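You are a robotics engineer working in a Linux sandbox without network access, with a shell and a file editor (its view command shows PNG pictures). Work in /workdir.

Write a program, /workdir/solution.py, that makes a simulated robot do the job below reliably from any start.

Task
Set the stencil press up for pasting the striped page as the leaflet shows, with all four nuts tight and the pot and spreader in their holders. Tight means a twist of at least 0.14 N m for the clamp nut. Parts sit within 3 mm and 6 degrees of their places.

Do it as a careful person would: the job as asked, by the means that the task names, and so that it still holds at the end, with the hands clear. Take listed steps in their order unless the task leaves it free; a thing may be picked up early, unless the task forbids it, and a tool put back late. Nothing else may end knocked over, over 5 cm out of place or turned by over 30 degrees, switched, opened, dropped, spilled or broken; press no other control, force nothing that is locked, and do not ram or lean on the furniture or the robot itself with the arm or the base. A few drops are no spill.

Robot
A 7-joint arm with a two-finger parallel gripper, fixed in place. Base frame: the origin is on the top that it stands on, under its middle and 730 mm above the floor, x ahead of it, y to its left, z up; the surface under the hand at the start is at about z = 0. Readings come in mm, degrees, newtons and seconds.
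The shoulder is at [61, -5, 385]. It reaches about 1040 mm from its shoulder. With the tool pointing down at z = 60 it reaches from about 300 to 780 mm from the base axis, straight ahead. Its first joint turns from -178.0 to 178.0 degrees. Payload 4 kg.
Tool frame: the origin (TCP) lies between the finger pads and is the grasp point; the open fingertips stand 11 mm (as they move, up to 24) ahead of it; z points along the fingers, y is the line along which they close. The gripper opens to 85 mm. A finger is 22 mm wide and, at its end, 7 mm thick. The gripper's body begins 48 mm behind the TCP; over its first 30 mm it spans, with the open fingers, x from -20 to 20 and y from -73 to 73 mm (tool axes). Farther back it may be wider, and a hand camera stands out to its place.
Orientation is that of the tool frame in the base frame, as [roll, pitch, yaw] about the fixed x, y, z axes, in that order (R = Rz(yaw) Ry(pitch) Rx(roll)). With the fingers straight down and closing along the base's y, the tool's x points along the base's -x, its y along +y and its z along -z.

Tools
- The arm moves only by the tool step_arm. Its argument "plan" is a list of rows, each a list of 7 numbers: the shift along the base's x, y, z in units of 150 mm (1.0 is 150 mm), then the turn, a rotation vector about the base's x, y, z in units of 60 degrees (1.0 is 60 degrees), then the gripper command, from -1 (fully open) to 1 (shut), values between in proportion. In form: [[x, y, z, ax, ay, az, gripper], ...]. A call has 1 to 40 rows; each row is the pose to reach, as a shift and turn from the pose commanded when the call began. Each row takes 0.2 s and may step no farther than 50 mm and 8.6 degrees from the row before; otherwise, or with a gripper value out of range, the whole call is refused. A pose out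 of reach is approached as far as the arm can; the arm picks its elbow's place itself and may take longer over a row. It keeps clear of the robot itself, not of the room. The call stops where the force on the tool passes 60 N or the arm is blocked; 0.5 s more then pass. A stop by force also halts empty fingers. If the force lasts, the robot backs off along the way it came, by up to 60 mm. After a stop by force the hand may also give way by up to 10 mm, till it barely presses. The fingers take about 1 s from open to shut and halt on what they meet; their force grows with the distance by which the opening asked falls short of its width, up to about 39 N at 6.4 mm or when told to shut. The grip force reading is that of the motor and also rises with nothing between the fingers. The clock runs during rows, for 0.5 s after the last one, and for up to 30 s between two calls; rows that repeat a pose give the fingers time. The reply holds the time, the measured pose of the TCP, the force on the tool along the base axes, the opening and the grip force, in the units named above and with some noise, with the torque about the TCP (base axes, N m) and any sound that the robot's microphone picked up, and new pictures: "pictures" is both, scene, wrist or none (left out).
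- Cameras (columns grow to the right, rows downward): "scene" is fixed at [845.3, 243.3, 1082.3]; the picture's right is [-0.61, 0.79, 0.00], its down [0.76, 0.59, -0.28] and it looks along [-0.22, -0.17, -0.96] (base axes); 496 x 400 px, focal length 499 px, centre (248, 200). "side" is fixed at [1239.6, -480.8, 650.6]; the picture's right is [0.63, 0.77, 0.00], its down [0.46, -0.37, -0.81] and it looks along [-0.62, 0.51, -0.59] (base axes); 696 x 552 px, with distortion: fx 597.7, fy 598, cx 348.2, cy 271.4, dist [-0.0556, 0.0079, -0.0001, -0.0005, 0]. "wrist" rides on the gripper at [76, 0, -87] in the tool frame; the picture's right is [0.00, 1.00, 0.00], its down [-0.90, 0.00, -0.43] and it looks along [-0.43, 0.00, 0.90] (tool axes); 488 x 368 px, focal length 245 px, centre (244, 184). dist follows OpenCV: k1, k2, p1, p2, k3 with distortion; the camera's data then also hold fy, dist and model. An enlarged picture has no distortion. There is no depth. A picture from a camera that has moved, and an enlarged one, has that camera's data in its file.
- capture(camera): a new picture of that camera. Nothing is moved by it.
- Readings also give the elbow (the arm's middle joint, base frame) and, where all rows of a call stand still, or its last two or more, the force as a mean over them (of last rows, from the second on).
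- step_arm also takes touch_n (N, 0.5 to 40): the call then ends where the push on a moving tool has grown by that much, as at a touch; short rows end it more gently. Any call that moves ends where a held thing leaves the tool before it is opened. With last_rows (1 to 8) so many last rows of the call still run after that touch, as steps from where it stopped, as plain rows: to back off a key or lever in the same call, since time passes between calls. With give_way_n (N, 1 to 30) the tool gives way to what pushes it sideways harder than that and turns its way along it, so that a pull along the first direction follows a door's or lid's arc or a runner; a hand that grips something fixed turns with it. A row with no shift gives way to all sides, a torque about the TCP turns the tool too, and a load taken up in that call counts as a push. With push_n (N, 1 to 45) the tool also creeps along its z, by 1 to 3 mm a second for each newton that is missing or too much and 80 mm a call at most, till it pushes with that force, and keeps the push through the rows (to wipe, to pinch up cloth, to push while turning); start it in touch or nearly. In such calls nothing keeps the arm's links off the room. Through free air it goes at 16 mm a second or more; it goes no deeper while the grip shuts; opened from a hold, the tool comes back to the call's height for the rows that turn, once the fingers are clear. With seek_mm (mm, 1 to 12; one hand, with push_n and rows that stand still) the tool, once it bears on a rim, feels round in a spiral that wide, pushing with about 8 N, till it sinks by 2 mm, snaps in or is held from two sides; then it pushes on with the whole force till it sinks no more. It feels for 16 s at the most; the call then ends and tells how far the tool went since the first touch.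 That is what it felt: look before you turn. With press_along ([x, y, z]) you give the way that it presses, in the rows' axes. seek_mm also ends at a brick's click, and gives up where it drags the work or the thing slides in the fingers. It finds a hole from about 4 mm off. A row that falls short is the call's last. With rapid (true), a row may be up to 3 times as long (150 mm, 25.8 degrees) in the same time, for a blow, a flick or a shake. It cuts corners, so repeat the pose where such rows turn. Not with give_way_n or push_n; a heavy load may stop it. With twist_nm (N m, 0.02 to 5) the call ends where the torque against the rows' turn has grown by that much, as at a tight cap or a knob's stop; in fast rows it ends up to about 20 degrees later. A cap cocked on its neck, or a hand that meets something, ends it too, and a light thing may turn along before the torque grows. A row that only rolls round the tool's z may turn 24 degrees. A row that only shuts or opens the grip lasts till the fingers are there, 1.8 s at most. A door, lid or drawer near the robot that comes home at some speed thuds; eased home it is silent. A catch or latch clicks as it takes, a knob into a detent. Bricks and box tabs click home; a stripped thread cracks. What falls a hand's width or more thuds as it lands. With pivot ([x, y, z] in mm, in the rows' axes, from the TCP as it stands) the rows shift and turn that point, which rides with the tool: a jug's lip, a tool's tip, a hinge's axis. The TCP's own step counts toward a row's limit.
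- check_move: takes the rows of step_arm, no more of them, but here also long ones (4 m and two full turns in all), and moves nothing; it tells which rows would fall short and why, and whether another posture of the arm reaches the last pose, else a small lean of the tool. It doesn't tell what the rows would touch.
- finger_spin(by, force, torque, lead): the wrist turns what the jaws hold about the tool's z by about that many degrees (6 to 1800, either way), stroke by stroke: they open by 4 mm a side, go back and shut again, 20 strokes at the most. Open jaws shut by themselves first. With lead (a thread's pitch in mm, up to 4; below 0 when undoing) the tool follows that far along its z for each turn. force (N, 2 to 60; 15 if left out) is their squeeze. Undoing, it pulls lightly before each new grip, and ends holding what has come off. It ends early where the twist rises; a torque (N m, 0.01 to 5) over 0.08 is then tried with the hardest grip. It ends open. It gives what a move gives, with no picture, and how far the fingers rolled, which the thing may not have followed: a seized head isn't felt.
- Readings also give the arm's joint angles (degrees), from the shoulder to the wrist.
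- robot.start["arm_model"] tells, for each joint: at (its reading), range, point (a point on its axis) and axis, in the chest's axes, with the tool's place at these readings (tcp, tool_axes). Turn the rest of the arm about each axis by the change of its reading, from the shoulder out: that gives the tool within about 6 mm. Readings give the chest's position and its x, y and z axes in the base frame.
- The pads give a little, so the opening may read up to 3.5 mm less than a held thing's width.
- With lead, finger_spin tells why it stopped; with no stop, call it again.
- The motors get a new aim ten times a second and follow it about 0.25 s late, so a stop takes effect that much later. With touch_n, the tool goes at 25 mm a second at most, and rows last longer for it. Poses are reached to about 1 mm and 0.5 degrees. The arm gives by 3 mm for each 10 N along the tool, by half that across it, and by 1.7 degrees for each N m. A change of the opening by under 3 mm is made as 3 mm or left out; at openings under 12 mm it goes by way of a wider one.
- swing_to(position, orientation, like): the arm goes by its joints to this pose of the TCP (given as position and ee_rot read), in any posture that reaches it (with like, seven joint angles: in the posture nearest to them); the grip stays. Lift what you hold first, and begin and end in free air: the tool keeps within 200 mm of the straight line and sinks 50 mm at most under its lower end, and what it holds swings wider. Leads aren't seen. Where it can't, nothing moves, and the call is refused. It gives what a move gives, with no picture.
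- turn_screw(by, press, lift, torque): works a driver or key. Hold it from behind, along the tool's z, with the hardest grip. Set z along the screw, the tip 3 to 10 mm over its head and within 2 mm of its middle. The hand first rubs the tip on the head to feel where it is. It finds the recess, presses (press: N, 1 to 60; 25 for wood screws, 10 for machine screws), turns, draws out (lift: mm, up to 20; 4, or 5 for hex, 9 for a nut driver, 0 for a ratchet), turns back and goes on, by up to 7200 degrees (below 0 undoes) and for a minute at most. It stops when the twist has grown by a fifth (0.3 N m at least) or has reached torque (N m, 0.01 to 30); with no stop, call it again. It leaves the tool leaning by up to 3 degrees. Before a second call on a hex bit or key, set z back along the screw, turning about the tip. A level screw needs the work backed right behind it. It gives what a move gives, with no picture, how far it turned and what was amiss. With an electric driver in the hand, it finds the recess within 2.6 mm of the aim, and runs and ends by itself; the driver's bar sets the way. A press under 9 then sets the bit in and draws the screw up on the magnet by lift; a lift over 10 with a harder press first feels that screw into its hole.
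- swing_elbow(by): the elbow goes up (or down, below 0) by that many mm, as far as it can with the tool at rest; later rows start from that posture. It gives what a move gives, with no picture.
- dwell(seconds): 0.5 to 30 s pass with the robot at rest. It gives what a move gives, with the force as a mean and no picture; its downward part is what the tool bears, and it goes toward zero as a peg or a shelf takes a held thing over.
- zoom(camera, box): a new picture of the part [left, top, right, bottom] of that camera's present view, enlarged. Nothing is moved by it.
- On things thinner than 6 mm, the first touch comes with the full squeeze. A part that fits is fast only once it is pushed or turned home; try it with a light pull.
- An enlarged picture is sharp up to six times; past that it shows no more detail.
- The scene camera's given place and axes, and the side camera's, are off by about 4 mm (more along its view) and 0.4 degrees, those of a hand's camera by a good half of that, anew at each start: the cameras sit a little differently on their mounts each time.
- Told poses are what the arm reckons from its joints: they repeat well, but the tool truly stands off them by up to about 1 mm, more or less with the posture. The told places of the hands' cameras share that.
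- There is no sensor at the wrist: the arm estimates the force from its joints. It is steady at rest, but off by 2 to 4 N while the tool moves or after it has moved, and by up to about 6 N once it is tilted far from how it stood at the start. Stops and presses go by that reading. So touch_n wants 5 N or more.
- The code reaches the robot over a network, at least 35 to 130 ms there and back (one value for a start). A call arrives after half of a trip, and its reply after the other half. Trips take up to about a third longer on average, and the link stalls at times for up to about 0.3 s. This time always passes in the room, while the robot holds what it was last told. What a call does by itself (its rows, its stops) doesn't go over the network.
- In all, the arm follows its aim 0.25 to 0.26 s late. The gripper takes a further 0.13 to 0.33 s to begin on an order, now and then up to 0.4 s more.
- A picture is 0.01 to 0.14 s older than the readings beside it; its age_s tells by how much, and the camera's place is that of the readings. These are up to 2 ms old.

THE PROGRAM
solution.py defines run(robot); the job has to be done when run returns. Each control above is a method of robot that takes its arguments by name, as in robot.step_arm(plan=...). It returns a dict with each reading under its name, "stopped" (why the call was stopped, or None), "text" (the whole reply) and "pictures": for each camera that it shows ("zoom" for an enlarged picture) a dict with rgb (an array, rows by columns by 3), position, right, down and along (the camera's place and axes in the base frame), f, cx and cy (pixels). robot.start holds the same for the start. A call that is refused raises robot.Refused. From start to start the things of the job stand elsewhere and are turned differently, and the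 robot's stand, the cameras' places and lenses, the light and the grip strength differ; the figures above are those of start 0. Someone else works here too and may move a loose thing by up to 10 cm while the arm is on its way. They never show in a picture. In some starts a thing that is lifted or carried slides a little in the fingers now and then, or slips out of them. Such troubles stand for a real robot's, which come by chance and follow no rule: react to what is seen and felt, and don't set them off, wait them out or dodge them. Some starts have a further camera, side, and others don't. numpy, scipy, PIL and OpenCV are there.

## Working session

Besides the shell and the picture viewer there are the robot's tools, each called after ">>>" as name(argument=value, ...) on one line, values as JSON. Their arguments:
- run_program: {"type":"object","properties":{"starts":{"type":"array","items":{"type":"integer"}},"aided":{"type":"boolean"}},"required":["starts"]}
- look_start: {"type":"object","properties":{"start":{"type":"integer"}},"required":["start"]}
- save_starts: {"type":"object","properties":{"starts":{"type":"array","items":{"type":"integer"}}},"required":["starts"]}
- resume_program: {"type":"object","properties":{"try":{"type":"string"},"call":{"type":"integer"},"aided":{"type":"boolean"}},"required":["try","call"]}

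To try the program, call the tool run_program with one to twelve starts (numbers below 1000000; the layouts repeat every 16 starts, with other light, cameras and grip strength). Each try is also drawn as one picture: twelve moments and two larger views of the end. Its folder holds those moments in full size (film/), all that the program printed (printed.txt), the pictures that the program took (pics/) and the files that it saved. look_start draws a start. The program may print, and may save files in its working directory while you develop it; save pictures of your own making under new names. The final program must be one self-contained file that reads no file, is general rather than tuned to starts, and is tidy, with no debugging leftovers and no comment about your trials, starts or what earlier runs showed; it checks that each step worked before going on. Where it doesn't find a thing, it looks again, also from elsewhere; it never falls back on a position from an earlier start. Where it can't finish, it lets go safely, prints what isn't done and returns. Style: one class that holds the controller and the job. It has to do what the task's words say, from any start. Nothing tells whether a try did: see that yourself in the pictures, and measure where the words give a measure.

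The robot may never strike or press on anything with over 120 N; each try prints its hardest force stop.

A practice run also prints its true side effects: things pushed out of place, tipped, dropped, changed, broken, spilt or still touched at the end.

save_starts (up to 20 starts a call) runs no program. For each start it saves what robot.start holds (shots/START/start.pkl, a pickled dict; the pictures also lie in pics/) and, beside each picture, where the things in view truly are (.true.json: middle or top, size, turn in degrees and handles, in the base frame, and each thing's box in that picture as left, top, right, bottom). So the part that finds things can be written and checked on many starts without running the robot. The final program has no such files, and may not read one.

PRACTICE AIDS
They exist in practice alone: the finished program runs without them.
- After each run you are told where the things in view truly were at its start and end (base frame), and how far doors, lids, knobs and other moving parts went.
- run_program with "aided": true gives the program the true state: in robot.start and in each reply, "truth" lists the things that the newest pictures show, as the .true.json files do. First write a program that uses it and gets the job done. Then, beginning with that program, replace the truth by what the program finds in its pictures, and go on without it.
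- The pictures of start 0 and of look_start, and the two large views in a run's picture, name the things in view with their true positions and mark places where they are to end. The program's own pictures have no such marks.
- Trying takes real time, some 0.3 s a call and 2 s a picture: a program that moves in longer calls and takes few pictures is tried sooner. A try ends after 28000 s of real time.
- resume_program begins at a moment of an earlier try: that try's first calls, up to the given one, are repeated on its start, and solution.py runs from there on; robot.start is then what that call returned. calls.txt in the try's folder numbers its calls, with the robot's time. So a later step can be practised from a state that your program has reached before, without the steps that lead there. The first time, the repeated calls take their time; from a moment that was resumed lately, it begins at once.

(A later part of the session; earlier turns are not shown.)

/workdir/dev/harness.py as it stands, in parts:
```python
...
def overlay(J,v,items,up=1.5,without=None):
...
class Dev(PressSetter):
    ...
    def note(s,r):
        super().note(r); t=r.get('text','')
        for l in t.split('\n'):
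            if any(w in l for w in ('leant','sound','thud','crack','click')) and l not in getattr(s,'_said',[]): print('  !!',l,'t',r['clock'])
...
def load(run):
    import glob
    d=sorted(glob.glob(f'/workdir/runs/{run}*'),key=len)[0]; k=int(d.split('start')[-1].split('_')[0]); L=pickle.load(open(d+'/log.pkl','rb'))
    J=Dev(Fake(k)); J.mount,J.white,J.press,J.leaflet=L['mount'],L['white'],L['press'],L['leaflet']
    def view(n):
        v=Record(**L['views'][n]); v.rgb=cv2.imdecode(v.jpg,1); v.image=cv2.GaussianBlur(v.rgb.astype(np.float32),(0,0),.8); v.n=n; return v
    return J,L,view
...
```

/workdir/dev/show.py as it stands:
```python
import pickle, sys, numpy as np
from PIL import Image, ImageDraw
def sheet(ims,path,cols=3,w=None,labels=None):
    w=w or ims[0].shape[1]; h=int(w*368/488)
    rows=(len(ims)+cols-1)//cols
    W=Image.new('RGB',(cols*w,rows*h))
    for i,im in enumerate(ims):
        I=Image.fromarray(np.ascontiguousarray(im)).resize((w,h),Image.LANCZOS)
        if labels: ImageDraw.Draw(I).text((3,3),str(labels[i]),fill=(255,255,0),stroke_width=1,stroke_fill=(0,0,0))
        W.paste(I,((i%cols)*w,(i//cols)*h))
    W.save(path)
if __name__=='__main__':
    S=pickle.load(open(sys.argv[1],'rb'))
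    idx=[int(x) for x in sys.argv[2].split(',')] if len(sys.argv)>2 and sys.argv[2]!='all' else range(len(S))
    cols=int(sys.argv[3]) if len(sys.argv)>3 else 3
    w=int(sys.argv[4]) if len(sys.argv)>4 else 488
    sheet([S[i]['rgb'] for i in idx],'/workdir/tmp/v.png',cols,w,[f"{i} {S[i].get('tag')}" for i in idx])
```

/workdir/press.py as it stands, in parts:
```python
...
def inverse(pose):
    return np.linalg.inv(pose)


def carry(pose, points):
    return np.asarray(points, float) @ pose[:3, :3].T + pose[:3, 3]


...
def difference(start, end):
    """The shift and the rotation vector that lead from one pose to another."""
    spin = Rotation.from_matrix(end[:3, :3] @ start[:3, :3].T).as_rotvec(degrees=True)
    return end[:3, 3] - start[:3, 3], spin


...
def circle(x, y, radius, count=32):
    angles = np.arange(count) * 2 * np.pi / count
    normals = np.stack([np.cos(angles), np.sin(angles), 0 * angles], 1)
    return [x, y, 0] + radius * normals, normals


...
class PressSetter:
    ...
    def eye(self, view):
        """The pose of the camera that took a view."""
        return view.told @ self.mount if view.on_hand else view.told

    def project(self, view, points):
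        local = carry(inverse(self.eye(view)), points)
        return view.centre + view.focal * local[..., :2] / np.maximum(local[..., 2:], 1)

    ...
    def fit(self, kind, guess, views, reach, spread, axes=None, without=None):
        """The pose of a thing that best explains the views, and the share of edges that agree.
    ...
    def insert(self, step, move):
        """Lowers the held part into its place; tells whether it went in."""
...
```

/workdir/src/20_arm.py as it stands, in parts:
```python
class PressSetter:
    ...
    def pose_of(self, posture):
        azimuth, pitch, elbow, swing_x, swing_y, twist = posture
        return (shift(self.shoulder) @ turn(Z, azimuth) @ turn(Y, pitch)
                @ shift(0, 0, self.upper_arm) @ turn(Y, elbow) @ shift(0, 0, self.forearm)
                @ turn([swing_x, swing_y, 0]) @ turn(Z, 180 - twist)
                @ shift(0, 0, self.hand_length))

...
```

```bash
cd /workdir && sed -n '294,400p' runs/021_start19/log.txt | grep -v "sight\|^position\|^ee_rot\|^wrist_f\|^ft_tor\|^opening\|^gripper_f\|^joint\|^chest\|UNWIND\|    ->\|ARRIVED" | cut -c1-200 | head -48; echo; sed -n '333,470p' runs/021_start38/log.txt | grep -v "sight\|^position\|^ee_rot\|^wrist_f\|^ft_tor\|^opening\|^gripper_f\|^joint\|^chest\|^clock\|^elbow" | cut -c1-230
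```

```text
  put down t=1229.8 F [-1.2, -1.0, 3.1] T [0.3, -0.16, 0.16] op 12.0 gf 26.1 
  [122] spreader 0.79 [-259.45  -38.77   13.51] z[ 0.5   0.87 -0.  ] yaw 150.1
MOVE spreader t=1233.5 cost 9.7 stage False  from tilt 40 post [ 38.  61. 122.  37. -18. -69.] to tilt 50 post [ 65.  67.  89.  44.  -2. 125.] grip [-2.47 -0.   26.38]
  [123] spreader 0.84 [-260.79  -41.42   13.51] z[ 0.5   0.87 -0.  ] yaw 150.1
MOVE spreader t=1248.5 cost 9.6 stage False  from tilt 50 post [ 43.  68. 121.  49. -21. -77.] to tilt 40 post [ 61.  63.  87.  34.   7. 128.] grip [-6.71 -0.   23.62]
  [124] spreader 0.75 [-260.94  -41.23   13.51] z[ 0.5   0.87 -0.  ] yaw 150.1
  gripped t=1258.8 F [-0.5, -0.1, -3.6] T [-0.23, -0.35, 0.16] op 12.0 gf 25.6 
  STOP fell short [0.1, -0.3, -2.9] [  77.92 -104.72  182.51] z[ 0.02 -0.75 -0.66] yaw 23.4
  STOP fell short [-0.6, 0.8, -3.4] [ -57.03 -217.92  401.55] z[-0.05 -0.87 -0.49] yaw 4.0
  STOP fell short [-1.9, -0.2, -2.3] [ -57.63 -218.52  403.55] z[-0.05 -0.87 -0.49] yaw 4.4
  STOP fell short [-1.4, -0.1, -3.0] [ -58.23 -218.52  406.65] z[-0.05 -0.87 -0.49] yaw 4.4
  [125] spreader 0.50 [-260.64  -40.24   69.39] z[0.5  0.86 0.01] yaw 149.8 inhand d [-0.24  0.01 -0.08] [-0.21 -0.7   0.28]
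  put down t=1286.2 F [-1.6, -0.5, 1.0] T [-0.03, -0.32, 0.29] op 12.0 gf 25.7 
  [126] spreader 0.76 [-261.11  -41.52   13.51] z[ 0.5   0.87 -0.  ] yaw 150.1
MOVE spreader t=1289.8 cost 11.5 stage False  from tilt 40 post [ 37.  61. 122.  37. -18. 112.] to tilt 50 post [ 65.  67.  89.  44.  -2. -55.] grip [ 2.47 -0.   26.38]
  [127] spreader 0.90 [-260.67  -41.64   13.52] z[0.5  0.87 0.05] yaw 149.9
MOVE spreader t=1309.3 cost 18.2 stage True [-340.    40.    13.5] z[-0.87 -0.5   0.  ] yaw -60.0 from tilt 7 post [ 10.  53. 108.  -4.  14. -41.] to tilt 5 post [  0.  51. 116.  -4.  16. 119.] grip [
  [128] spreader 0.84 [-260.27  -40.28   13.51] z[ 0.5   0.87 -0.  ] yaw 150.1
  [129] spreader 0.88 [-260.55  -40.8    13.51] z[ 0.5   0.87 -0.  ] yaw 150.1
MOVE spreader t=1330.0 cost 11.5 stage False  from tilt 40 post [ 38.  61. 122.  37. -18. 112.] to tilt 50 post [ 65.  67.  89.  44.  -2. -55.] grip [ 2.47 -0.   26.38]
  [130] spreader 0.90 [-260.83  -41.58   13.51] z[0.5  0.87 0.05] yaw 149.8
MOVE spreader t=1346.9 cost 18.3 stage True [-340.    40.    13.5] z[-0.87 -0.5   0.  ] yaw -60.0 from tilt 7 post [ 10.  53. 108.  -4.  13. -41.] to tilt 5 post [  0.  51. 116.  -4.  16. 119.] grip [
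  [131] spreader 0.93 [-260.78  -40.73   13.51] z[ 0.5   0.87 -0.  ] yaw 150.1
  [132] spreader 0.84 [-259.77  -39.09   13.51] z[ 0.5   0.87 -0.  ] yaw 150.1
MOVE spreader t=1367.5 cost 11.5 stage False  from tilt 40 post [ 38.  61. 122.  37. -18. 111.] to tilt 50 post [ 65.  67.  89.  44.  -2. -55.] grip [ 2.47 -0.   26.38]
  [133] spreader 0.89 [-260.52  -41.39   13.72] z[0.5  0.87 0.05] yaw 149.9
MOVE spreader t=1384.2 cost 18.0 stage True [-340.    40.    13.5] z[-0.87 -0.5   0.  ] yaw -60.0 from tilt 7 post [ 11.  53. 108.  -4.  13. -41.] to tilt 5 post [  0.  51. 116.  -4.  16. 119.] grip [
  [134] spreader 0.85 [-260.48  -40.27   13.51] z[ 0.5   0.87 -0.  ] yaw 150.1
  [135] spreader 0.80 [-259.76  -39.24   13.51] z[ 0.5   0.87 -0.  ] yaw 150.1
MOVE spreader t=1405.1 cost 11.5 stage False  from tilt 40 post [ 38.  61. 122.  37. -18. 111.] to tilt 50 post [ 65.  67.  89.  44.  -2. -55.] grip [ 2.47 -0.   26.38]
  [136] spreader 0.89 [-260.58  -41.26   13.59] z[0.5  0.87 0.05] yaw 149.9
MOVE spreader t=1422.0 cost 18.0 stage True [-340.    40.    13.5] z[-0.87 -0.5   0.  ] yaw -60.0 from tilt 7 post [ 11.  53. 107.  -4.  14. -42.] to tilt 5 post [  0.  51. 116.  -4.  16. 119.] grip [
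  [137] spreader 0.88 [-260.19  -39.97   13.51] z[ 0.5   0.87 -0.  ] yaw 150.1
  [138] spreader 0.81 [-259.85  -38.91   13.51] z[ 0.5   0.87 -0.  ] yaw 150.2
MOVE spreader t=1442.7 cost 11.5 stage False  from tilt 40 post [ 38.  61. 122.  37. -18. 111.] to tilt 50 post [ 65.  67.  89.  44.  -2. -55.] grip [ 2.47 -0.   26.38]
  [139] spreader 0.89 [-260.87  -41.28   13.61] z[0.5  0.87 0.05] yaw 149.9
MOVE spreader t=1459.6 cost 18.8 stage True [-340.    40.    13.5] z[-1. -0.  0.] yaw -90.0 from tilt 8 post [  8.  54. 104.  -8.  20. -40.] to tilt 0 post [  3.  50. 119.  -0.  11.  87.] grip [ 6.   
  [140] spreader 0.88 [-260.13  -40.13   13.51] z[ 0.5   0.87 -0.  ] yaw 150.2
  [141] spreader 0.81 [-259.22  -38.59   13.51] z[ 0.5   0.87 -0.  ] yaw 150.1
MOVE spreader t=1480.7 cost 11.5 stage False  from tilt 40 post [ 38.  61. 122.  37. -18. 111.] to tilt 50 post [ 65.  67.  89.  44.  -2. -55.] grip [ 2.47 -0.   26.38]
  [142] spreader 0.89 [-260.61  -41.3    13.56] z[0.5  0.87 0.05] yaw 149.8
MOVE spreader t=1499.3 cost 18.9 stage True [-340.    40.    13.5] z[-0.87 -0.5   0.  ] yaw -60.0 from tilt 8 post [ 10.  53. 107.  -4.  13. -41.] to tilt 5 post [  1.  51. 116.  -4.  16. 119.] grip [
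  [143] spreader 0.86 [-261.18  -40.62   13.51] z[ 0.5   0.87 -0.  ] yaw 150.2
  [144] spreader 0.77 [-259.72  -38.97   13.51] z[ 0.5   0.87 -0.  ] yaw 150.2
MOVE spreader t=1520.2 cost 11.5 stage False  from tilt 40 post [ 38.  61. 122.  37. -18. 111.] to tilt 50 post [ 65.  67.  89.  44.  -2. -55.] grip [ 2.47 -0.   26.38]
  [145] spreader 0.90 [-261.08  -41.86   13.51] z[ 0.5   0.87 -0.  ] yaw 150.2
MOVE spreader t=1538.5 cost 11.4 stage False  from tilt 40 post [ 37.  61. 122.  37. -18. 112.] to tilt 50 post [ 65.  67.  89.  44.  -2. -55.] grip [ 2.47 -0.   26.38]
  [146] spreader 0.61 [-260.96  -41.84   13.51] z[ 0.5   0.87 -0.  ] yaw 150.1

MOVE spreader t=1298.2 cost 6.7 stage False  from tilt 40 post [  75.   62.  126.   34.   14. -123.] to tilt 50 post [27. 76. 60. 22. 91. 26.] grip [ 1.53 -0.   21.38]
  UNWIND [4.7, 43.1, -2.0, 120.5, -0.2, 26.7, -6.1] want [  77.   53.    0.  127. -122.  -40.    0.] off [173.9  66.6]
    -> [0.9, 28.1, 0.5, 90.0, -121.8, -40.0, 0.0] None 405
  elbow 101.0799629678675 146.72439762789472 31.424314068505367 None (array([ 0.53, -0.08,  0.17]), array([ 0.05, -0.05,  0.12])) [72.2, 53.0, -5.4, 127.0, -118.3, -43.9, -3.1]
  ARRIVED True [72.2, 53.0, -5.4, 127.0, -118.3, -43.9, -3.1] want [  77.   53.    0.  127. -122.  -40.    0.]
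  [135] spreader 0.84 [238.79   6.28  20.67] z[ 1. -0. -0.] yaw 89.9
MOVE spreader t=1319.2 cost 6.6 stage False  from tilt 40 post [  75.   62.  126.   34.   14. -122.] to tilt 50 post [27. 76. 60. 22. 91. 26.] grip [ 1.53 -0.   21.38]
  ARRIVED True [72.0, 53.0, -5.4, 127.0, -118.0, -43.8, -3.1] want [  76.   53.    0.  127. -122.  -40.    0.]
  [136] spreader 0.77 [239.     6.52  20.67] z[ 1. -0. -0.] yaw 89.9
  gripped t=1326.0 F [-0.4, 0.1, 1.9] T [0.3, 0.2, 0.07] op 12.2 gf 25.0 
  UNWIND [71.2, 52.8, -4.8, 128.0, -116.4, -43.1, -3.7] want [27. 70.  0. 62. 13. 96. 13.] off [176.2 120.1]
    -> [11.3, 28.5, 16.7, 90.1, -130.4, -34.1, 6.2] None 411
  elbow 115.47884015625111 442.87726913107986 116.25904178939594 None (array([ 0.17, -0.03, -0.61]), array([ 0.12, -0.03,  0.05])) [12.6, 76.0, -36.0, 60.8, -141.2, -105.1, 174.7]
  UNWIND [12.6, 76.0, -36.0, 60.8, -141.2, -105.1, 174.7] want [27. 70.  0. 62. 13. 96. 13.] off [0.6 0.1]
  elbow 116.4164812939112 442.851615667715 116.4164812939112 None (array([ 0.17, -0.03, -0.71]), array([ 0.12, -0.03,  0.05])) [12.6, 76.0, -36.0, 60.8, -141.2, -105.1, 174.7]
  elbow 132.70212871342366 424.4922432842126 113.50133816804849 None (array([-0.35,  0.08, -0.89]), array([-0.18,  0.05,  0.01])) [-31.9, 28.0, -49.8, 88.8, -154.0, -102.6, 174.1]
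    -> [-31.9, 28.0, -49.8, 88.8, -154.0, -102.6, 174.1] None 402
  elbow 113.58906160765386 424.09132440703445 113.8582699960984 None (array([-0.35, -0.02, -0.99]), array([-0.18,  0.05,  0.01])) [-31.9, 28.1, -49.9, 88.8, -154.0, -102.6, 174.1]
  elbow 135.7729236305737 442.7678071624763 128.06865809283875 None (array([ 0.37, -0.53,  0.49]), array([ 0.07, -0.08,  0.03])) [11.3, 77.0, -39.9, 60.8, -138.4, -106.6, 172.9]
  ARRIVED True [11.3, 77.0, -39.9, 60.8, -138.4, -106.6, 172.9] want [27. 70.  0. 62. 13. 96. 13.]
  [137] press 0.96 d [-0.64  0.89  0.29] [ 0.04  0.03 -0.05]
  [137] spreader 0.77 [ 96.5  -54.26 104.52] z[ 0. -0.  1.] yaw -179.8 inhand d [-0.29  0.05 -0.13] [-0.23 -0.3   0.09]
  [138] press 0.91 d [-0.42  1.13  0.25] [ 0.05  0.04 -0.05]
  [138] spreader 0.74 [ 96.36 -55.27  81.12] z[ 0.01 -0.15  0.99] yaw -179.8 inhand d [ 0.83  0.   -0.34] [-0.09 -8.2   0.11]
  lined up t=1357.4 F [3.7, 0.8, -0.6] T [-0.24, 0.66, -0.34] op 12.2 gf 24.5  off [-0.51  0.28 28.28]
  STOP stopped in row 6: the force on the tool changed  [0.7, -0.3, 1.3] [ 97.35 -66.59  92.7 ] z[ 0.02  0.66 -0.75] yaw -90.0
  lowered t=1359.1 F [0.7, -0.3, 1.3] T [0.12, 0.24, -0.23] op 12.2 gf 24.6 stopped in row 6: the force on the tool  off [-0.81  0.38 25.58]
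  STOP stopped in row 2: it sank and bears again, or is held from two sides; the commanded pose is now the measured one [1.1, 3.1, 3.8] [ 96.42 -63.84  78.2 ] z[ 0.01  0.67 -0.74] yaw -90.2
mean force: [-0.46, 0.37, 6.89]
the tool went since the first touch: [-1.6, -2.7, -14.2]
stopped in row 2: it sank and bears again, or is held from two sides; the commanded pose is now the measured one
  sought t=1365.7 F [1.1, 3.1, 3.8] T [-0.09, 0.07, 0.07] op 12.2 gf 24.5 stopped in row 2: it sank and bears agai off [-2.11 -2.22 11.08]
  [139] press 0.92 d [-0.49  0.42  0.22] [ 0.06  0.05 -0.04]
  [139] spreader 0.74 [ 97.11 -51.04  80.15] z[-0. -0.  1.] yaw 179.9 inhand d [0.12 0.13 0.04] [ 0.01  0.42 -0.35]
  lined up t=1369.9 F [2.1, 1.0, -0.3] T [-0.14, 0.33, -0.1] op 12.2 gf 24.8  off [ 0.01 -0.2  28.09]
  STOP stopped in row 6: the force on the tool changed  [0.6, 2.1, 0.1] [ 96.5  -67.87  92.5 ] z[ 0.01  0.67 -0.74] yaw -90.2
  lowered t=1371.7 F [0.6, 2.1, 0.1] T [-0.2, 0.34, 0.0] op 12.2 gf 24.5 stopped in row 6: the force on the tool  off [ 0.21  0.1  25.39]
  STOP stopped in row 2: it sank and bears again, or is held from two sides; the commanded pose is now the measured one [1.8, 2.0, -0.5] [ 96.07 -64.76  76.4 ] z[ 0.01  0.69 -0.72] yaw -89.8
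mean force: [-0.52, 1.36, 7.07]
the tool went since the first touch: [-2.0, -2.6, -15.9]
stopped in row 2: it sank and bears again, or is held from two sides; the commanded pose is now the measured one
  sought t=1378.7 F [1.8, 2.0, -0.5] T [-0.19, 0.35, 0.0] op 12.2 gf 25.0 stopped in row 2: it sank and bears agai off [-1.69 -2.4   9.29]
  [140] press 0.94 d [-0.76  0.66  0.13] [ 0.04  0.05 -0.02]
  [140] spreader 0.71 [ 95.58 -50.94  82.18] z[-0.01 -0.03  1.  ] yaw 179.9 inhand d [-0.04  0.04 -0.02] [-0.01 -0.04 -0.04]
  lined up t=1381.6 F [1.2, -0.3, 0.3] T [-0.06, 0.34, -0.26] op 12.2 gf 24.7  off [-0.03  0.15 28.09]
  STOP stopped in row 6: the force on the tool changed  [1.1, 0.5, 1.4] [ 96.57 -67.51  92.1 ] z[ 0.01  0.67 -0.74] yaw -90.4
  lowered t=1383.4 F [1.1, 0.5, 1.4] T [0.03, 0.33, -0.2] op 12.2 gf 24.9 stopped in row 6: the force on the tool  off [-0.03  0.25 25.09]
  STOP stopped in row 2: it sank and bears again, or is held from two sides; the commanded pose is now the measured one [3.2, 1.2, -2.0] [ 96.71 -63.98  77.4 ] z[ 0.    0.68 -0.73] yaw -90.3
mean force: [-0.49, 0.81, 6.62]
the tool went since the first touch: [-2.6, -2.4, -14.7]
stopped in row 2: it sank and bears again, or is held from two sides; the commanded pose is now the measured one
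  sought t=1390.0 F [3.2, 1.2, -2.0] T [-0.23, 0.54, -0.11] op 12.2 gf 24.9 stopped in row 2: it sank and bears agai off [-2.63 -2.15 10.39]
  elbow 151.83127590248625 443.8282092578374 127.40394185179953 None (array([-0.4 , -0.3 ,  0.59]), array([ 0.14, -0.14,  0.  ])) [9.2, 69.9, -36.5, 70.7, -142.0, -95.5, 172.6]
  elbow 131.65085138167947 382.1226172640004 10.083978030580884 None (array([-0.42, -0.04,  0.87]), array([ 0.18, -0.16,  0.19])) [34.3, 55.4, -1.6, 82.5, -162.2, -75.1, 161.0]
  !! the forearm leant on something, up to 48 N t 1401.3
  !! the forearm leant on something, up to 52 N t 1403.2
  elbow 137.7209034096891 161.69471555313686 58.711344288669444 None (array([-0.14,  0.05,  0.69]), array([-0.21,  0.01,  0.06])) [84.2, 51.0, 15.0, 126.4, -135.1, -31.7, 20.3]
  elbow 70.29426094541058 155.78346494990822 33.67003075613083 None (array([ 0.16, -0.2 ,  1.01]), array([-0.07, -0.07,  0.18])) [81.9, 52.5, 9.5, 128.3, -126.1, -33.6, 6.3]
  ARRIVED True [81.9, 52.5, 9.5, 128.3, -126.1, -33.6, 6.3] want [  75.   52.    0.  128. -120.  -40.   -1.]
  [141] spreader 0.64 [238.66   6.54  76.6 ] z[0.99 0.   0.11] yaw 90.1 inhand d [ 0.49 -0.06  0.16] [ 0.15  1.43 -0.02]
  STOP stopped in row 3: the force on the tool changed  [0.4, 0.5, 2.0] [255.3    6.02  37.79] z[-0.73 -0.   -0.68] yaw 179.1
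  put down t=1409.4 F [0.4, 0.5, 2.0] T [0.17, 0.42, 0.0] op 12.2 gf 24.4 stopped in row 3: the force on the tool 
  [142] spreader 0.76 [238.77   6.16  20.67] z[ 1.   -0.01 -0.  ] yaw 89.3
MOVE spreader t=1412.5 cost 10.5 stage False  from tilt 40 post [  75.   62.  125.   34.   14. -123.] to tilt 50 post [27. 76. 60. 22. 91. 26.] grip [ 1.53 -0.   21.38]
  elbow 23.093048430992713 117.24600027939658 23.911767365385135 None (array([-0.05, -0.56, -0.07]), array([0., 0., 0.])) [85.3, 57.2, 6.6, 123.3, -130.0, -42.4, 3.9]
  ARRIVED True [80.6, 52.5, 6.4, 127.0, -126.9, -36.1, 6.0] want [  76.   53.    0.  127. -123.  -40.    1.]
  [143] spreader 0.82 [238.85   6.25  20.67] z[ 1.   -0.01 -0.  ] yaw 89.3
MOVE spreader t=1417.6 cost 10.6 stage False  from tilt 40 post [  75.   62.  125.   34.   14. -123.] to tilt 50 post [27. 76. 60. 22. 91. 26.] grip [ 1.53 -0.   21.38]
  ARRIVED True [80.6, 52.6, 6.4, 126.9, -127.0, -36.1, 6.0] want [  76.   53.    0.  127. -123.  -40.    1.]
  [144] spreader 0.77 [239.04   6.36  20.67] z[ 1.   -0.01 -0.  ] yaw 89.3
  gripped t=1427.5 F [0.0, 3.7, 0.5] T [-0.29, 0.2, -0.25] op 12.2 gf 24.8 
  UNWIND [79.8, 52.5, 7.3, 127.8, -125.6, -34.9, 5.5] want [27. 70.  0. 62. 13. 96. 13.] off [177.2 120.2]
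    -> [18.2, 29.3, 27.4, 90.6, -140.6, -30.6, 14.1] None 408
  elbow 113.42520829651708 442.1005621150971 113.42520829651708 None (array([0.17, 0.27, 0.12]), array([-0.16, -0.02,  0.08])) [13.0, 75.8, -35.3, 60.7, -141.6, -105.2, 175.0]
  UNWIND [13.0, 75.8, -35.3, 60.7, -141.6, -105.2, 175.0] want [27. 70.  0. 62. 13. 96. 13.] off [0.3 0.2]
  elbow 113.42520829651708 442.1005621150971 113.42520829651708 None (array([0.17, 0.27, 0.12]), array([-0.16, -0.02,  0.08])) [13.0, 75.8, -35.3, 60.7, -141.6, -105.2, 175.0]
  elbow 133.2372721768058 424.5427973749503 111.35385072573777 None (array([-0.26,  0.02,  0.48]), array([-0.03,  0.36,  0.23])) [-31.5, 27.9, -49.2, 88.5, -154.3, -103.2, 174.6]
    -> [-31.5, 27.9, -49.2, 88.5, -154.3, -103.2, 174.6] None 404
  elbow 111.4965768126941 424.745629950038 111.4965768126941 None (array([-0.16,  0.02,  0.28]), array([0.05, 0.38, 0.28])) [-31.5, 28.0, -49.2, 88.5, -154.3, -103.3, 174.6]
  elbow 134.82328460323922 442.39652882505806 124.84354985286919 None (array([ 0.17, -1.03,  0.52]), array([-0.14,  0.14,  0.13])) [11.7, 76.8, -38.8, 60.6, -139.1, -106.6, 173.5]
  ARRIVED True [11.7, 76.8, -38.8, 60.6, -139.1, -106.6, 173.5] want [27. 70.  0. 62. 13. 96. 13.]
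  [145] press 0.96 d [-0.79  0.61  0.17] [0.03 0.03 0.01]
  [145] spreader 0.75 [ 96.05 -54.35 104.39] z[ 0.02 -0.01  1.  ] yaw -179.9 inhand d [-0.2  -0.02 -0.08] [-0.53 -0.24  0.65]
  [146] press 0.93 d [-0.69  1.19  0.3 ] [0.05 0.05 0.04]
  [146] spreader 0.74 [ 95.87 -53.95  83.31] z[-0.   -0.02  1.  ] yaw -179.9 inhand d [-0.6   0.08 -0.23] [ 0.23 -1.2  -0.22]
  lined up t=1458.6 F [2.2, 1.9, 1.4] T [-0.16, 0.44, -0.08] op 12.2 gf 24.7  off [-0.02 -0.02 27.07]
  lowered t=1464.2 F [0.7, 1.4, 4.5] T [-0.18, 0.45, -0.01] op 12.2 gf 24.6  off [ 0.08 -0.22  0.07]
  UNWIND [11.8, 79.0, -39.7, 58.6, -137.5, -105.2, 173.9] want [ 16.  35.   0. 116.   0.  30. -61.] off [ 56.1 100.1]
  elbow 124.46911451963777 444.4661312203295 115.55931218080438 None (array([-0.24,  0.58, -0.45]), array([ 0.  , -0.02,  0.11])) [12.8, 78.3, -36.9, 58.6, -139.7, -104.1, 175.2]
  elbow 151.15674150522435 413.63840684087944 117.451223489515 None (array([-0.56, -0.25, -0.52]), array([0.27, 0.01, 0.16])) [-35.1, 26.8, -53.8, 88.8, -153.7, -101.5, 174.3]
    -> [1.5, 22.2, 1.6, 89.7, -0.9, 29.8, -60.6] None 414
  [147] press 0.88 d [-0.48  0.34 -0.05] [-0.01 -0.01  0.04]
  pinched t=1492.8 F [1.3, 0.1, -0.3] T [-0.05, 0.35, -0.04] op 1.9 gf 18.8 
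  [148] press 0.89 d [-0.37  0.32 -0.04] [-0.01  0.01 -0.03]
  [148] spreader 0.23 [ 96.69 -54.91  50.89] z[-0. -0.  1.] yaw 179.9
gauge [ 0.07  0.19 -0.06] [-0.05  0.12 -0.1 ] 0.2283401535462531
  [149] press 0.83 d [-0.77  0.96  0.16] [ 0.04 -0.01  0.02]
  [149] spreader 0.79 [ 96.6  -54.12  50.56] z[0.01 0.   1.  ] yaw -177.0
gauge [-0.2   0.31 -0.56] [-0.21 -0.25  2.98] 0.7869583817177044
The press is set up.
```

```bash
cd /workdir && cat > solution.py <<'E'
import sys; sys.path.insert(0,'/workdir/dev')
from harness import *
def run(robot):
    J=Dev(robot)
    def sw(q5,q6,q7,pitch=25,tag=''):
        post=[0,pitch,90,q6*np.sin(np.radians(q5)),q6*np.cos(np.radians(q5)),q5+q7]
        T=J.pose_of(post); o=Rotation.from_matrix(T[:3,:3]).as_euler('xyz',degrees=True); t=J.reading['clock']
        try:
            J.note(robot.swing_to(position=(T[:3,3]+J.bias).tolist(),orientation=o.tolist(),like=[0,pitch,0,90,q5,q6,q7]))
            print(tag,(q5,q6,q7),'->',J.reading['joint angles'],round(J.reading['clock']-t,1),J.reading['stopped']); return True
        except robot.Refused as e: print(tag,(q5,q6,q7),'REFUSED',e); return False
    sw(0,40,0)
    for a,b in (((-71,-49,-5),(72,36,58)),((-130,-34,6),(13,96,13)),((10,36,43),(19,-61,0)),((-1,40,14),(112,-42,-7)),((-141,-105,170),(13,96,13))):
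        print('--')
        for q in ((J.reading['joint angles'][4],0,J.reading['joint angles'][6]),(a[0],0,a[2]),(a[0],a[1]/2,a[2]),a): sw(*q,tag='prep')
        if sw(*b,tag='direct'): continue
        for q in ((a[0],0,a[2]),(b[0],0,b[2]),(b[0],float(np.clip(b[1],-40,40)),b[2])): sw(*q,tag='staged')
    J.commanded=J.tool.copy()
    r=robot.check_move(plan=[[0,0,-.3,0,0,0,-1],[0,0,-.6,0,0,0,-1],[4,0,-.6,0,0,0,-1]]); print({k:v for k,v in r.items() if k!='pictures'})
E
```

```text
(no output)
```

>>> run_program(starts=[0])

```text
start 0: the program ran to its end; ended at 131 s after 27 calls; force stops 0; side effects: none; picture: runs/022_start0/film.png
truly, at the start (base frame, mm): mounted striped page middle [770.0, -99.0, 15.0], turned 135.0 degrees; framed leaf stencil middle [308.0, 152.0, 16.0], turned 135.0 degrees; red register pin middle [493.0, -125.0, 19.0], turned -107.0 degrees; clamp bar middle [675.0, -194.0, 14.0], turned -135.0 degrees; red register pin middle [542.0, -159.0, 19.0], turned -9.0 degrees; clamp bar middle [778.0, -318.0, 14.0], turned 127.0 degrees; sealed paste pot middle [496.0, 340.0, 27.0], turned 77.0 degrees; pink paste spreader middle [394.0, 213.0, 21.0], turned -135.0 degrees; clamp nut middle [713.0, -292.0, 14.0], turned 14.0 degrees; clamp nut middle [620.0, -207.0, 14.0], turned 15.0 degrees; clamp nut middle [789.0, -222.0, 14.0], turned 173.0 degrees; clamp nut middle [875.0, -197.0, 14.0], turned 92.0 degrees; press leaflet middle [355.0, -225.0, 133.0], turned 128.0 degrees; stencil press middle [576.0, 39.0, 28.0], turned 135.0 degrees; pink project board middle [562.0, 25.0, 10.0], turned 135.0 degrees
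truly, at the end (base frame, mm): mounted striped page middle [770.0, -99.0, 15.0], turned 135.0 degrees; framed leaf stencil middle [308.0, 152.0, 16.0], turned 135.0 degrees; red register pin middle [493.0, -125.0, 19.0], turned -107.0 degrees; clamp bar middle [675.0, -194.0, 14.0], turned -135.0 degrees; red register pin middle [542.0, -159.0, 19.0], turned -9.0 degrees; clamp bar middle [778.0, -318.0, 14.0], turned 127.0 degrees; sealed paste pot middle [496.0, 340.0, 27.0], turned 77.0 degrees; pink paste spreader middle [394.0, 213.0, 21.0], turned -135.0 degrees; clamp nut middle [713.0, -292.0, 14.0], turned 14.0 degrees; clamp nut middle [620.0, -207.0, 14.0], turned 15.0 degrees; clamp nut middle [789.0, -222.0, 14.0], turned 173.0 degrees; clamp nut middle [875.0, -197.0, 14.0], turned 92.0 degrees; press leaflet middle [355.0, -225.0, 133.0], turned 128.0 degrees; pink project board middle [562.0, 25.0, 10.0], turned 135.0 degrees; stencil press middle [576.0, 39.0, 28.0], turned 135.0 degrees
 (0, 40, 0) -> [-1.2, 25.3, -1.3, 89.6, 0.5, 40.2, -0.2] 7.9 None
--
prep (0.5, 0, -0.2) -> [-0.3, 25.2, -0.3, 90.0, 1.4, -0.4, -0.9] 2.9 None
prep (-71, 0, -5) -> [0.5, 25.2, 0.8, 89.7, -37.1, 0.2, -39.2] 4.3 None
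prep (-71, -24.5, -5) -> [-0.1, 25.1, 0.1, 90.1, -69.9, -24.3, -6.1] 2.5 None
prep (-71, -49, -5) -> [0.8, 25.1, 1.4, 89.8, -71.4, -48.3, -4.8] 2.0 None
direct (72, 36, 58) -> [-0.1, 25.1, 0.3, 89.7, 71.5, 35.6, 58.8] 8.0 None
--
prep (71.5, 0, 58.8) -> [0.0, 25.2, -0.1, 89.7, 73.5, 0.2, 56.9] 2.6 None
prep (-130, 0, 6) -> [-0.4, 25.2, -0.5, 90.0, -54.9, -0.3, -68.9] 10.9 None
prep (-130, -17.0, 6) -> [-2.1, 25.2, -3.0, 90.2, -125.3, -17.4, 2.3] 4.5 None
prep (-130, -34, 6) -> [-2.4, 25.1, -3.1, 90.0, -128.2, -34.5, 4.8] 1.6 None
direct (13, 96, 13) -> [-0.2, 25.2, 0.4, 89.7, 12.8, 96.2, 13.4] 8.4 None
--
prep (12.8, 0, 13.4) -> [-0.8, 25.3, -0.9, 89.7, 13.9, 0.1, 12.5] 5.6 None
prep (10, 0, 43) -> [-1.2, 25.2, -1.4, 89.7, 27.5, 0.2, 25.9] 2.3 None
prep (10, 18.0, 43) -> [-1.0, 25.2, -1.3, 89.6, 11.5, 18.3, 41.9] 1.7 None
prep (10, 36, 43) -> [-1.3, 25.2, -1.6, 89.7, 10.9, 36.2, 42.4] 1.7 None
direct (19, -61, 0) -> [-1.3, 25.2, -1.7, 89.7, 19.5, -60.8, 0.6] 5.7 None
--
prep (19.5, 0, 0.6) -> [-0.7, 25.1, -0.7, 89.9, 20.9, -0.1, -0.4] 3.9 None
prep (-1, 0, 14) -> [0.3, 25.1, 0.5, 90.1, 17.0, -0.3, -4.2] 1.8 None
prep (-1, 20.0, 14) -> [-0.3, 25.2, -0.3, 89.6, -0.7, 20.3, 13.8] 1.8 None
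prep (-1, 40, 14) -> [-0.2, 25.0, -0.4, 90.0, -0.5, 39.8, 13.4] 1.8 None
direct (112, -42, -7) -> [1.6, 25.0, 2.4, 89.9, 111.3, -42.7, -7.0] 6.6 None
--
prep (111.3, 0, -7.0) -> [0.3, 25.1, 0.7, 89.7, 112.3, -0.7, -8.3] 2.9 None
prep (-141, 0, 170) -> [-0.6, 25.2, -0.7, 89.7, 70.9, 0.2, -41.4] 13.1 None
prep (-141, -52.5, 170) -> [-0.9, 25.2, -1.3, 89.9, -140.2, -52.8, 169.2] 11.4 None
prep (-141, -105, 170) -> [-0.3, 24.9, -0.2, 90.0, -141.0, -104.8, 170.1] 3.4 None
direct (13, 96, 13) -> [0.6, 25.2, 1.2, 89.8, 12.7, 96.0, 14.0] 11.1 None
{'stopped': None, 'text': 'would fall short: row 3 (row 3: joint 6 at its end (1 is at the shoulder); short by 364.0 mm and 0.0 degrees; no clear posture reaches the last pose from here)', 'would fall short': 'row 3 (row 3: joint 6 at its end (1 is at the shoulder); short by 364.0 mm and 0.0 degrees; no clear posture reaches the last pose from here)'}
```

```bash
cd /workdir && cat > tmp/q2.py <<'E'
import sys; sys.path.insert(0,'/workdir/dev')
from harness import *
from show import sheet
J,L,view=load('021_start38')
ims=[];lab=[]
v0=view(137); ih=inverse(v0.tool)@[e[2] for e in L['log'] if e[0]==137 and e[1]=='spreader'][0]
part=Record(kind='spreader',pose=None,in_hand=ih,width=12); J.held=part
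J.parts=[Record(kind=k,pose=p) for k,p,h in L['views'][137]['parts'] if not h]
for n in (137,138,139,140,141,146):
    v=view(n); e=v.tool@ih
    p,s=J.fit('spreader',e,[v],3,(0.5,0.3,0.5,6,1.5,6),v.tool,part)
    got=[x for x in L['log'] if x[0]==n and x[1]=='spreader'][0]
    print(n,'narrow',round(s,2),difference(ih,inverse(v.tool)@p),'logged',round(got[3],2),difference(ih,inverse(v.tool)@got[2]))
    if n in(137,138,139):
        ims+=[overlay(J,v,[('spreader',p)],1.5),overlay(J,v,[('spreader',got[2])],1.5)]; lab+=[f'{n} narrow',f'{n} logged']
sheet(ims,'tmp/v.png',2,720,lab)
E
python3 tmp/q2.py
```

```text
137 narrow 0.77 (array([-0.06,  0.06, -0.04]), array([-0.11,  0.07, -0.12])) logged 0.77 (array([0., 0., 0.]), array([0., 0., 0.]))
138 narrow 0.59 (array([-0.01, -0.  , -0.02]), array([-0.15,  0.01,  0.15])) logged 0.74 (array([ 0.83,  0.  , -0.34]), array([-0.09, -8.2 ,  0.11]))
139 narrow 0.74 (array([-0.56,  0.1 , -0.18]), array([-0.05, -1.05, -0.08])) logged 0.74 (array([ 0.96,  0.13, -0.3 ]), array([-0.1 , -7.78, -0.24]))
140 narrow 0.71 (array([-0.62,  0.07, -0.19]), array([-0.07, -1.17,  0.01])) logged 0.71 (array([ 0.92,  0.17, -0.33]), array([-0.11, -7.82, -0.28]))
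141 narrow 0.69 (array([-0.04,  0.02, -0.  ]), array([ 0.02, -0.02, -0.07])) logged 0.64 (array([ 1.41,  0.11, -0.16]), array([ 0.04, -6.4 , -0.31]))
146 narrow 0.79 (array([0.09, 0.07, 0.  ]), array([-0.28,  0.12,  0.23])) logged 0.74 (array([ 0.48,  0.02, -0.  ]), array([-0.07, -1.13,  0.34]))
```

View /workdir/tmp/v.png

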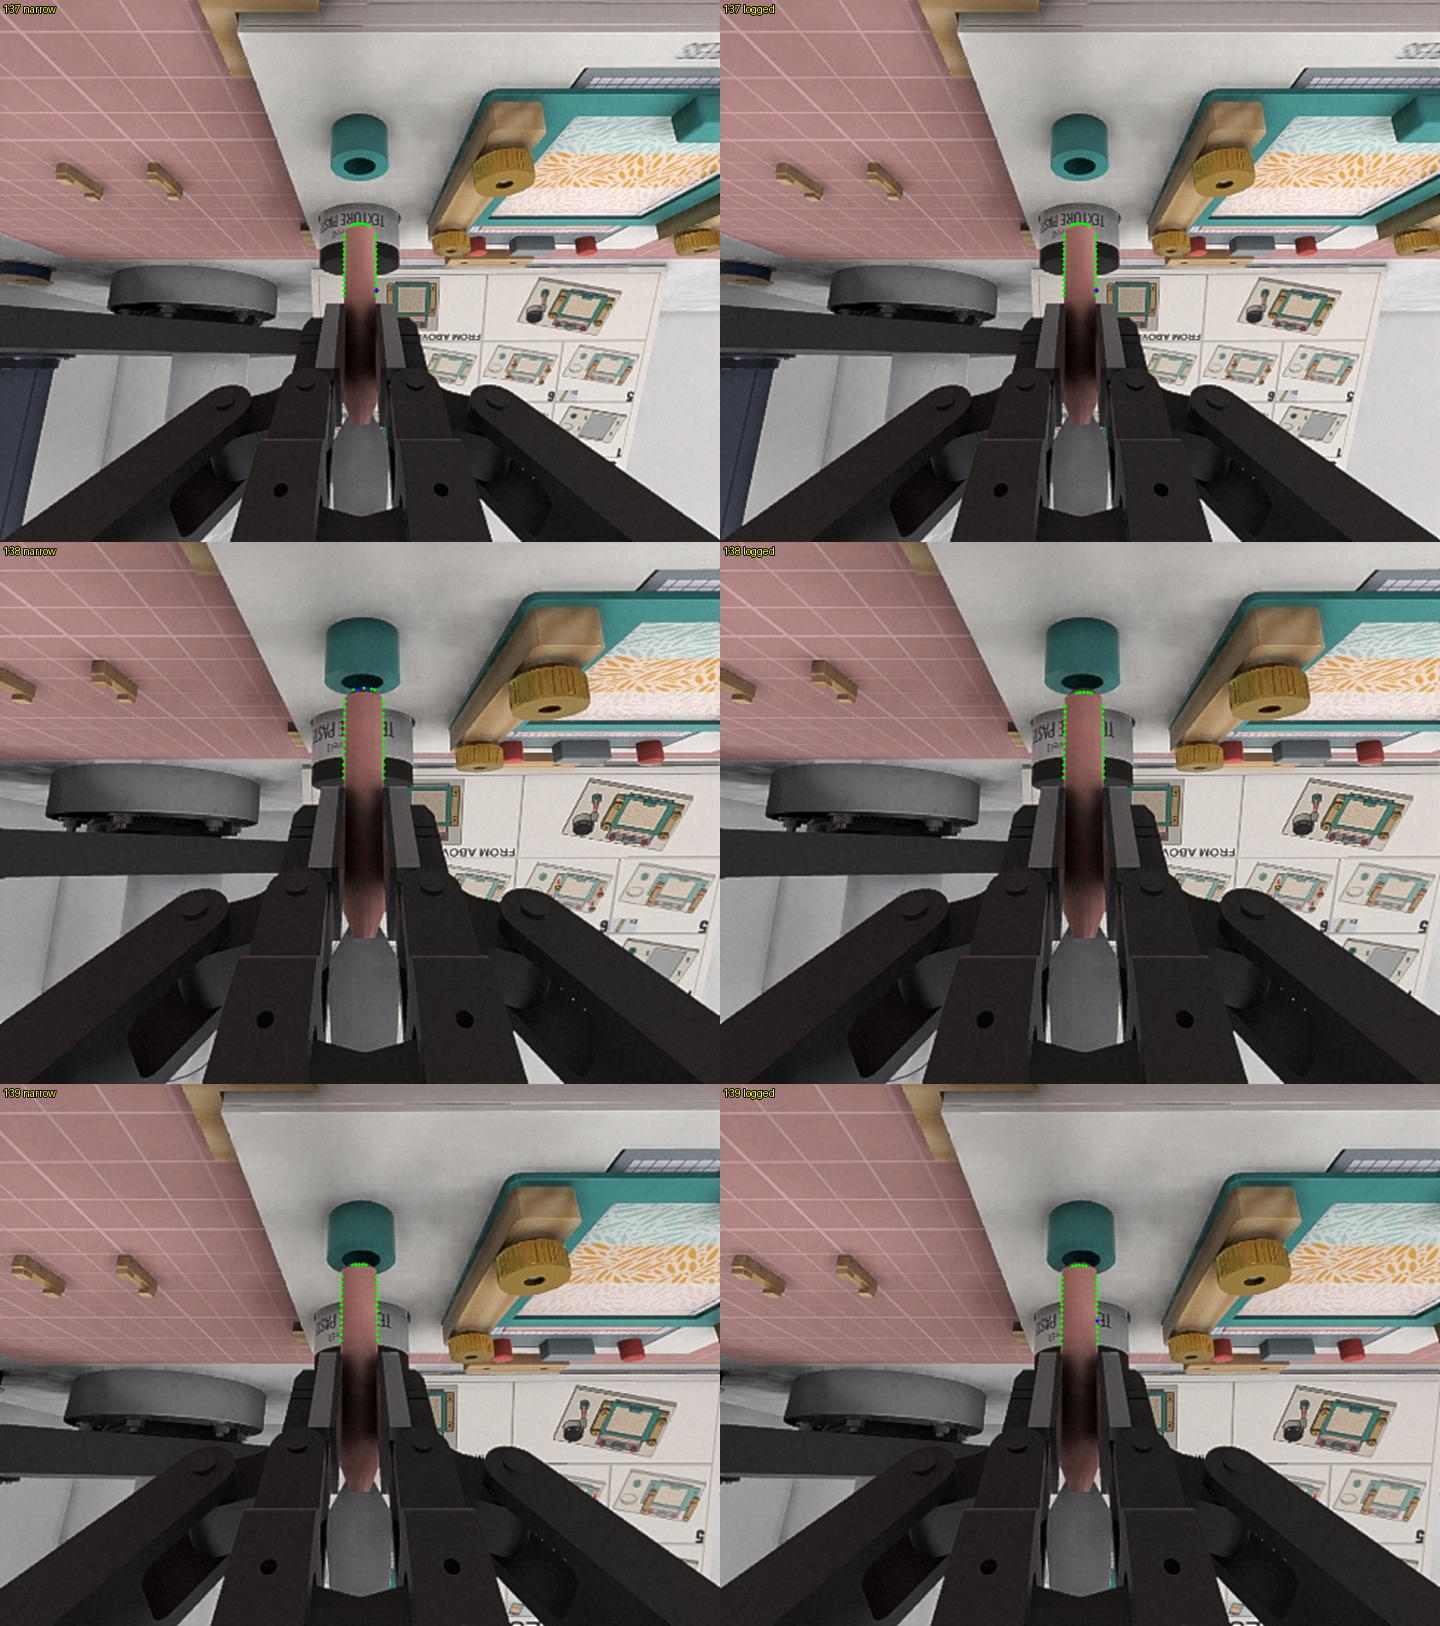

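```bash
cd /workdir && cat > tmp/q3.py <<'E'
import sys; sys.path.insert(0,'/workdir/dev')
from harness import *
from show import sheet
ims=[];lab=[]
for run,ns in (('021_start38',(135,137,146)),('021_start19',(122,123,127)),('020_start21',(154,171))):
    J,L,view=load(run)
    for n in ns:
        v=view(n); p=[x for x in L['log'] if x[0]==n and x[1]=='spreader'][0][2]
        c=J.project(v,carry(p,[[0,0,29]]))[0]; sc=v.focal/carry(inverse(J.eye(v)),carry(p,[[0,0,29]]))[0,2]; h=16*sc; up=400/(2*h)
        M=np.array([[up,0,200-up*c[0]],[0,up,200-up*c[1]]]); im=cv2.warpAffine(cv2.convertScaleAbs(v.rgb,alpha=1.5),M,(400,400),flags=cv2.INTER_CUBIC)
        for z,r,col in((22,6,(255,0,0)),(29,3.6,(0,255,0))):
            for q in J.project(v,carry(p,circle(0,0,r,16)[0]+z*Z)): cv2.circle(im,tuple(int(x) for x in M@[*q,1]),2,col,-1)
        ims.append(im); lab.append(f'{run[-2:]} {n}')
sheet(ims,'tmp/v.png',4,400,lab)
E
python3 tmp/q3.py
```

```text
(no output)
```

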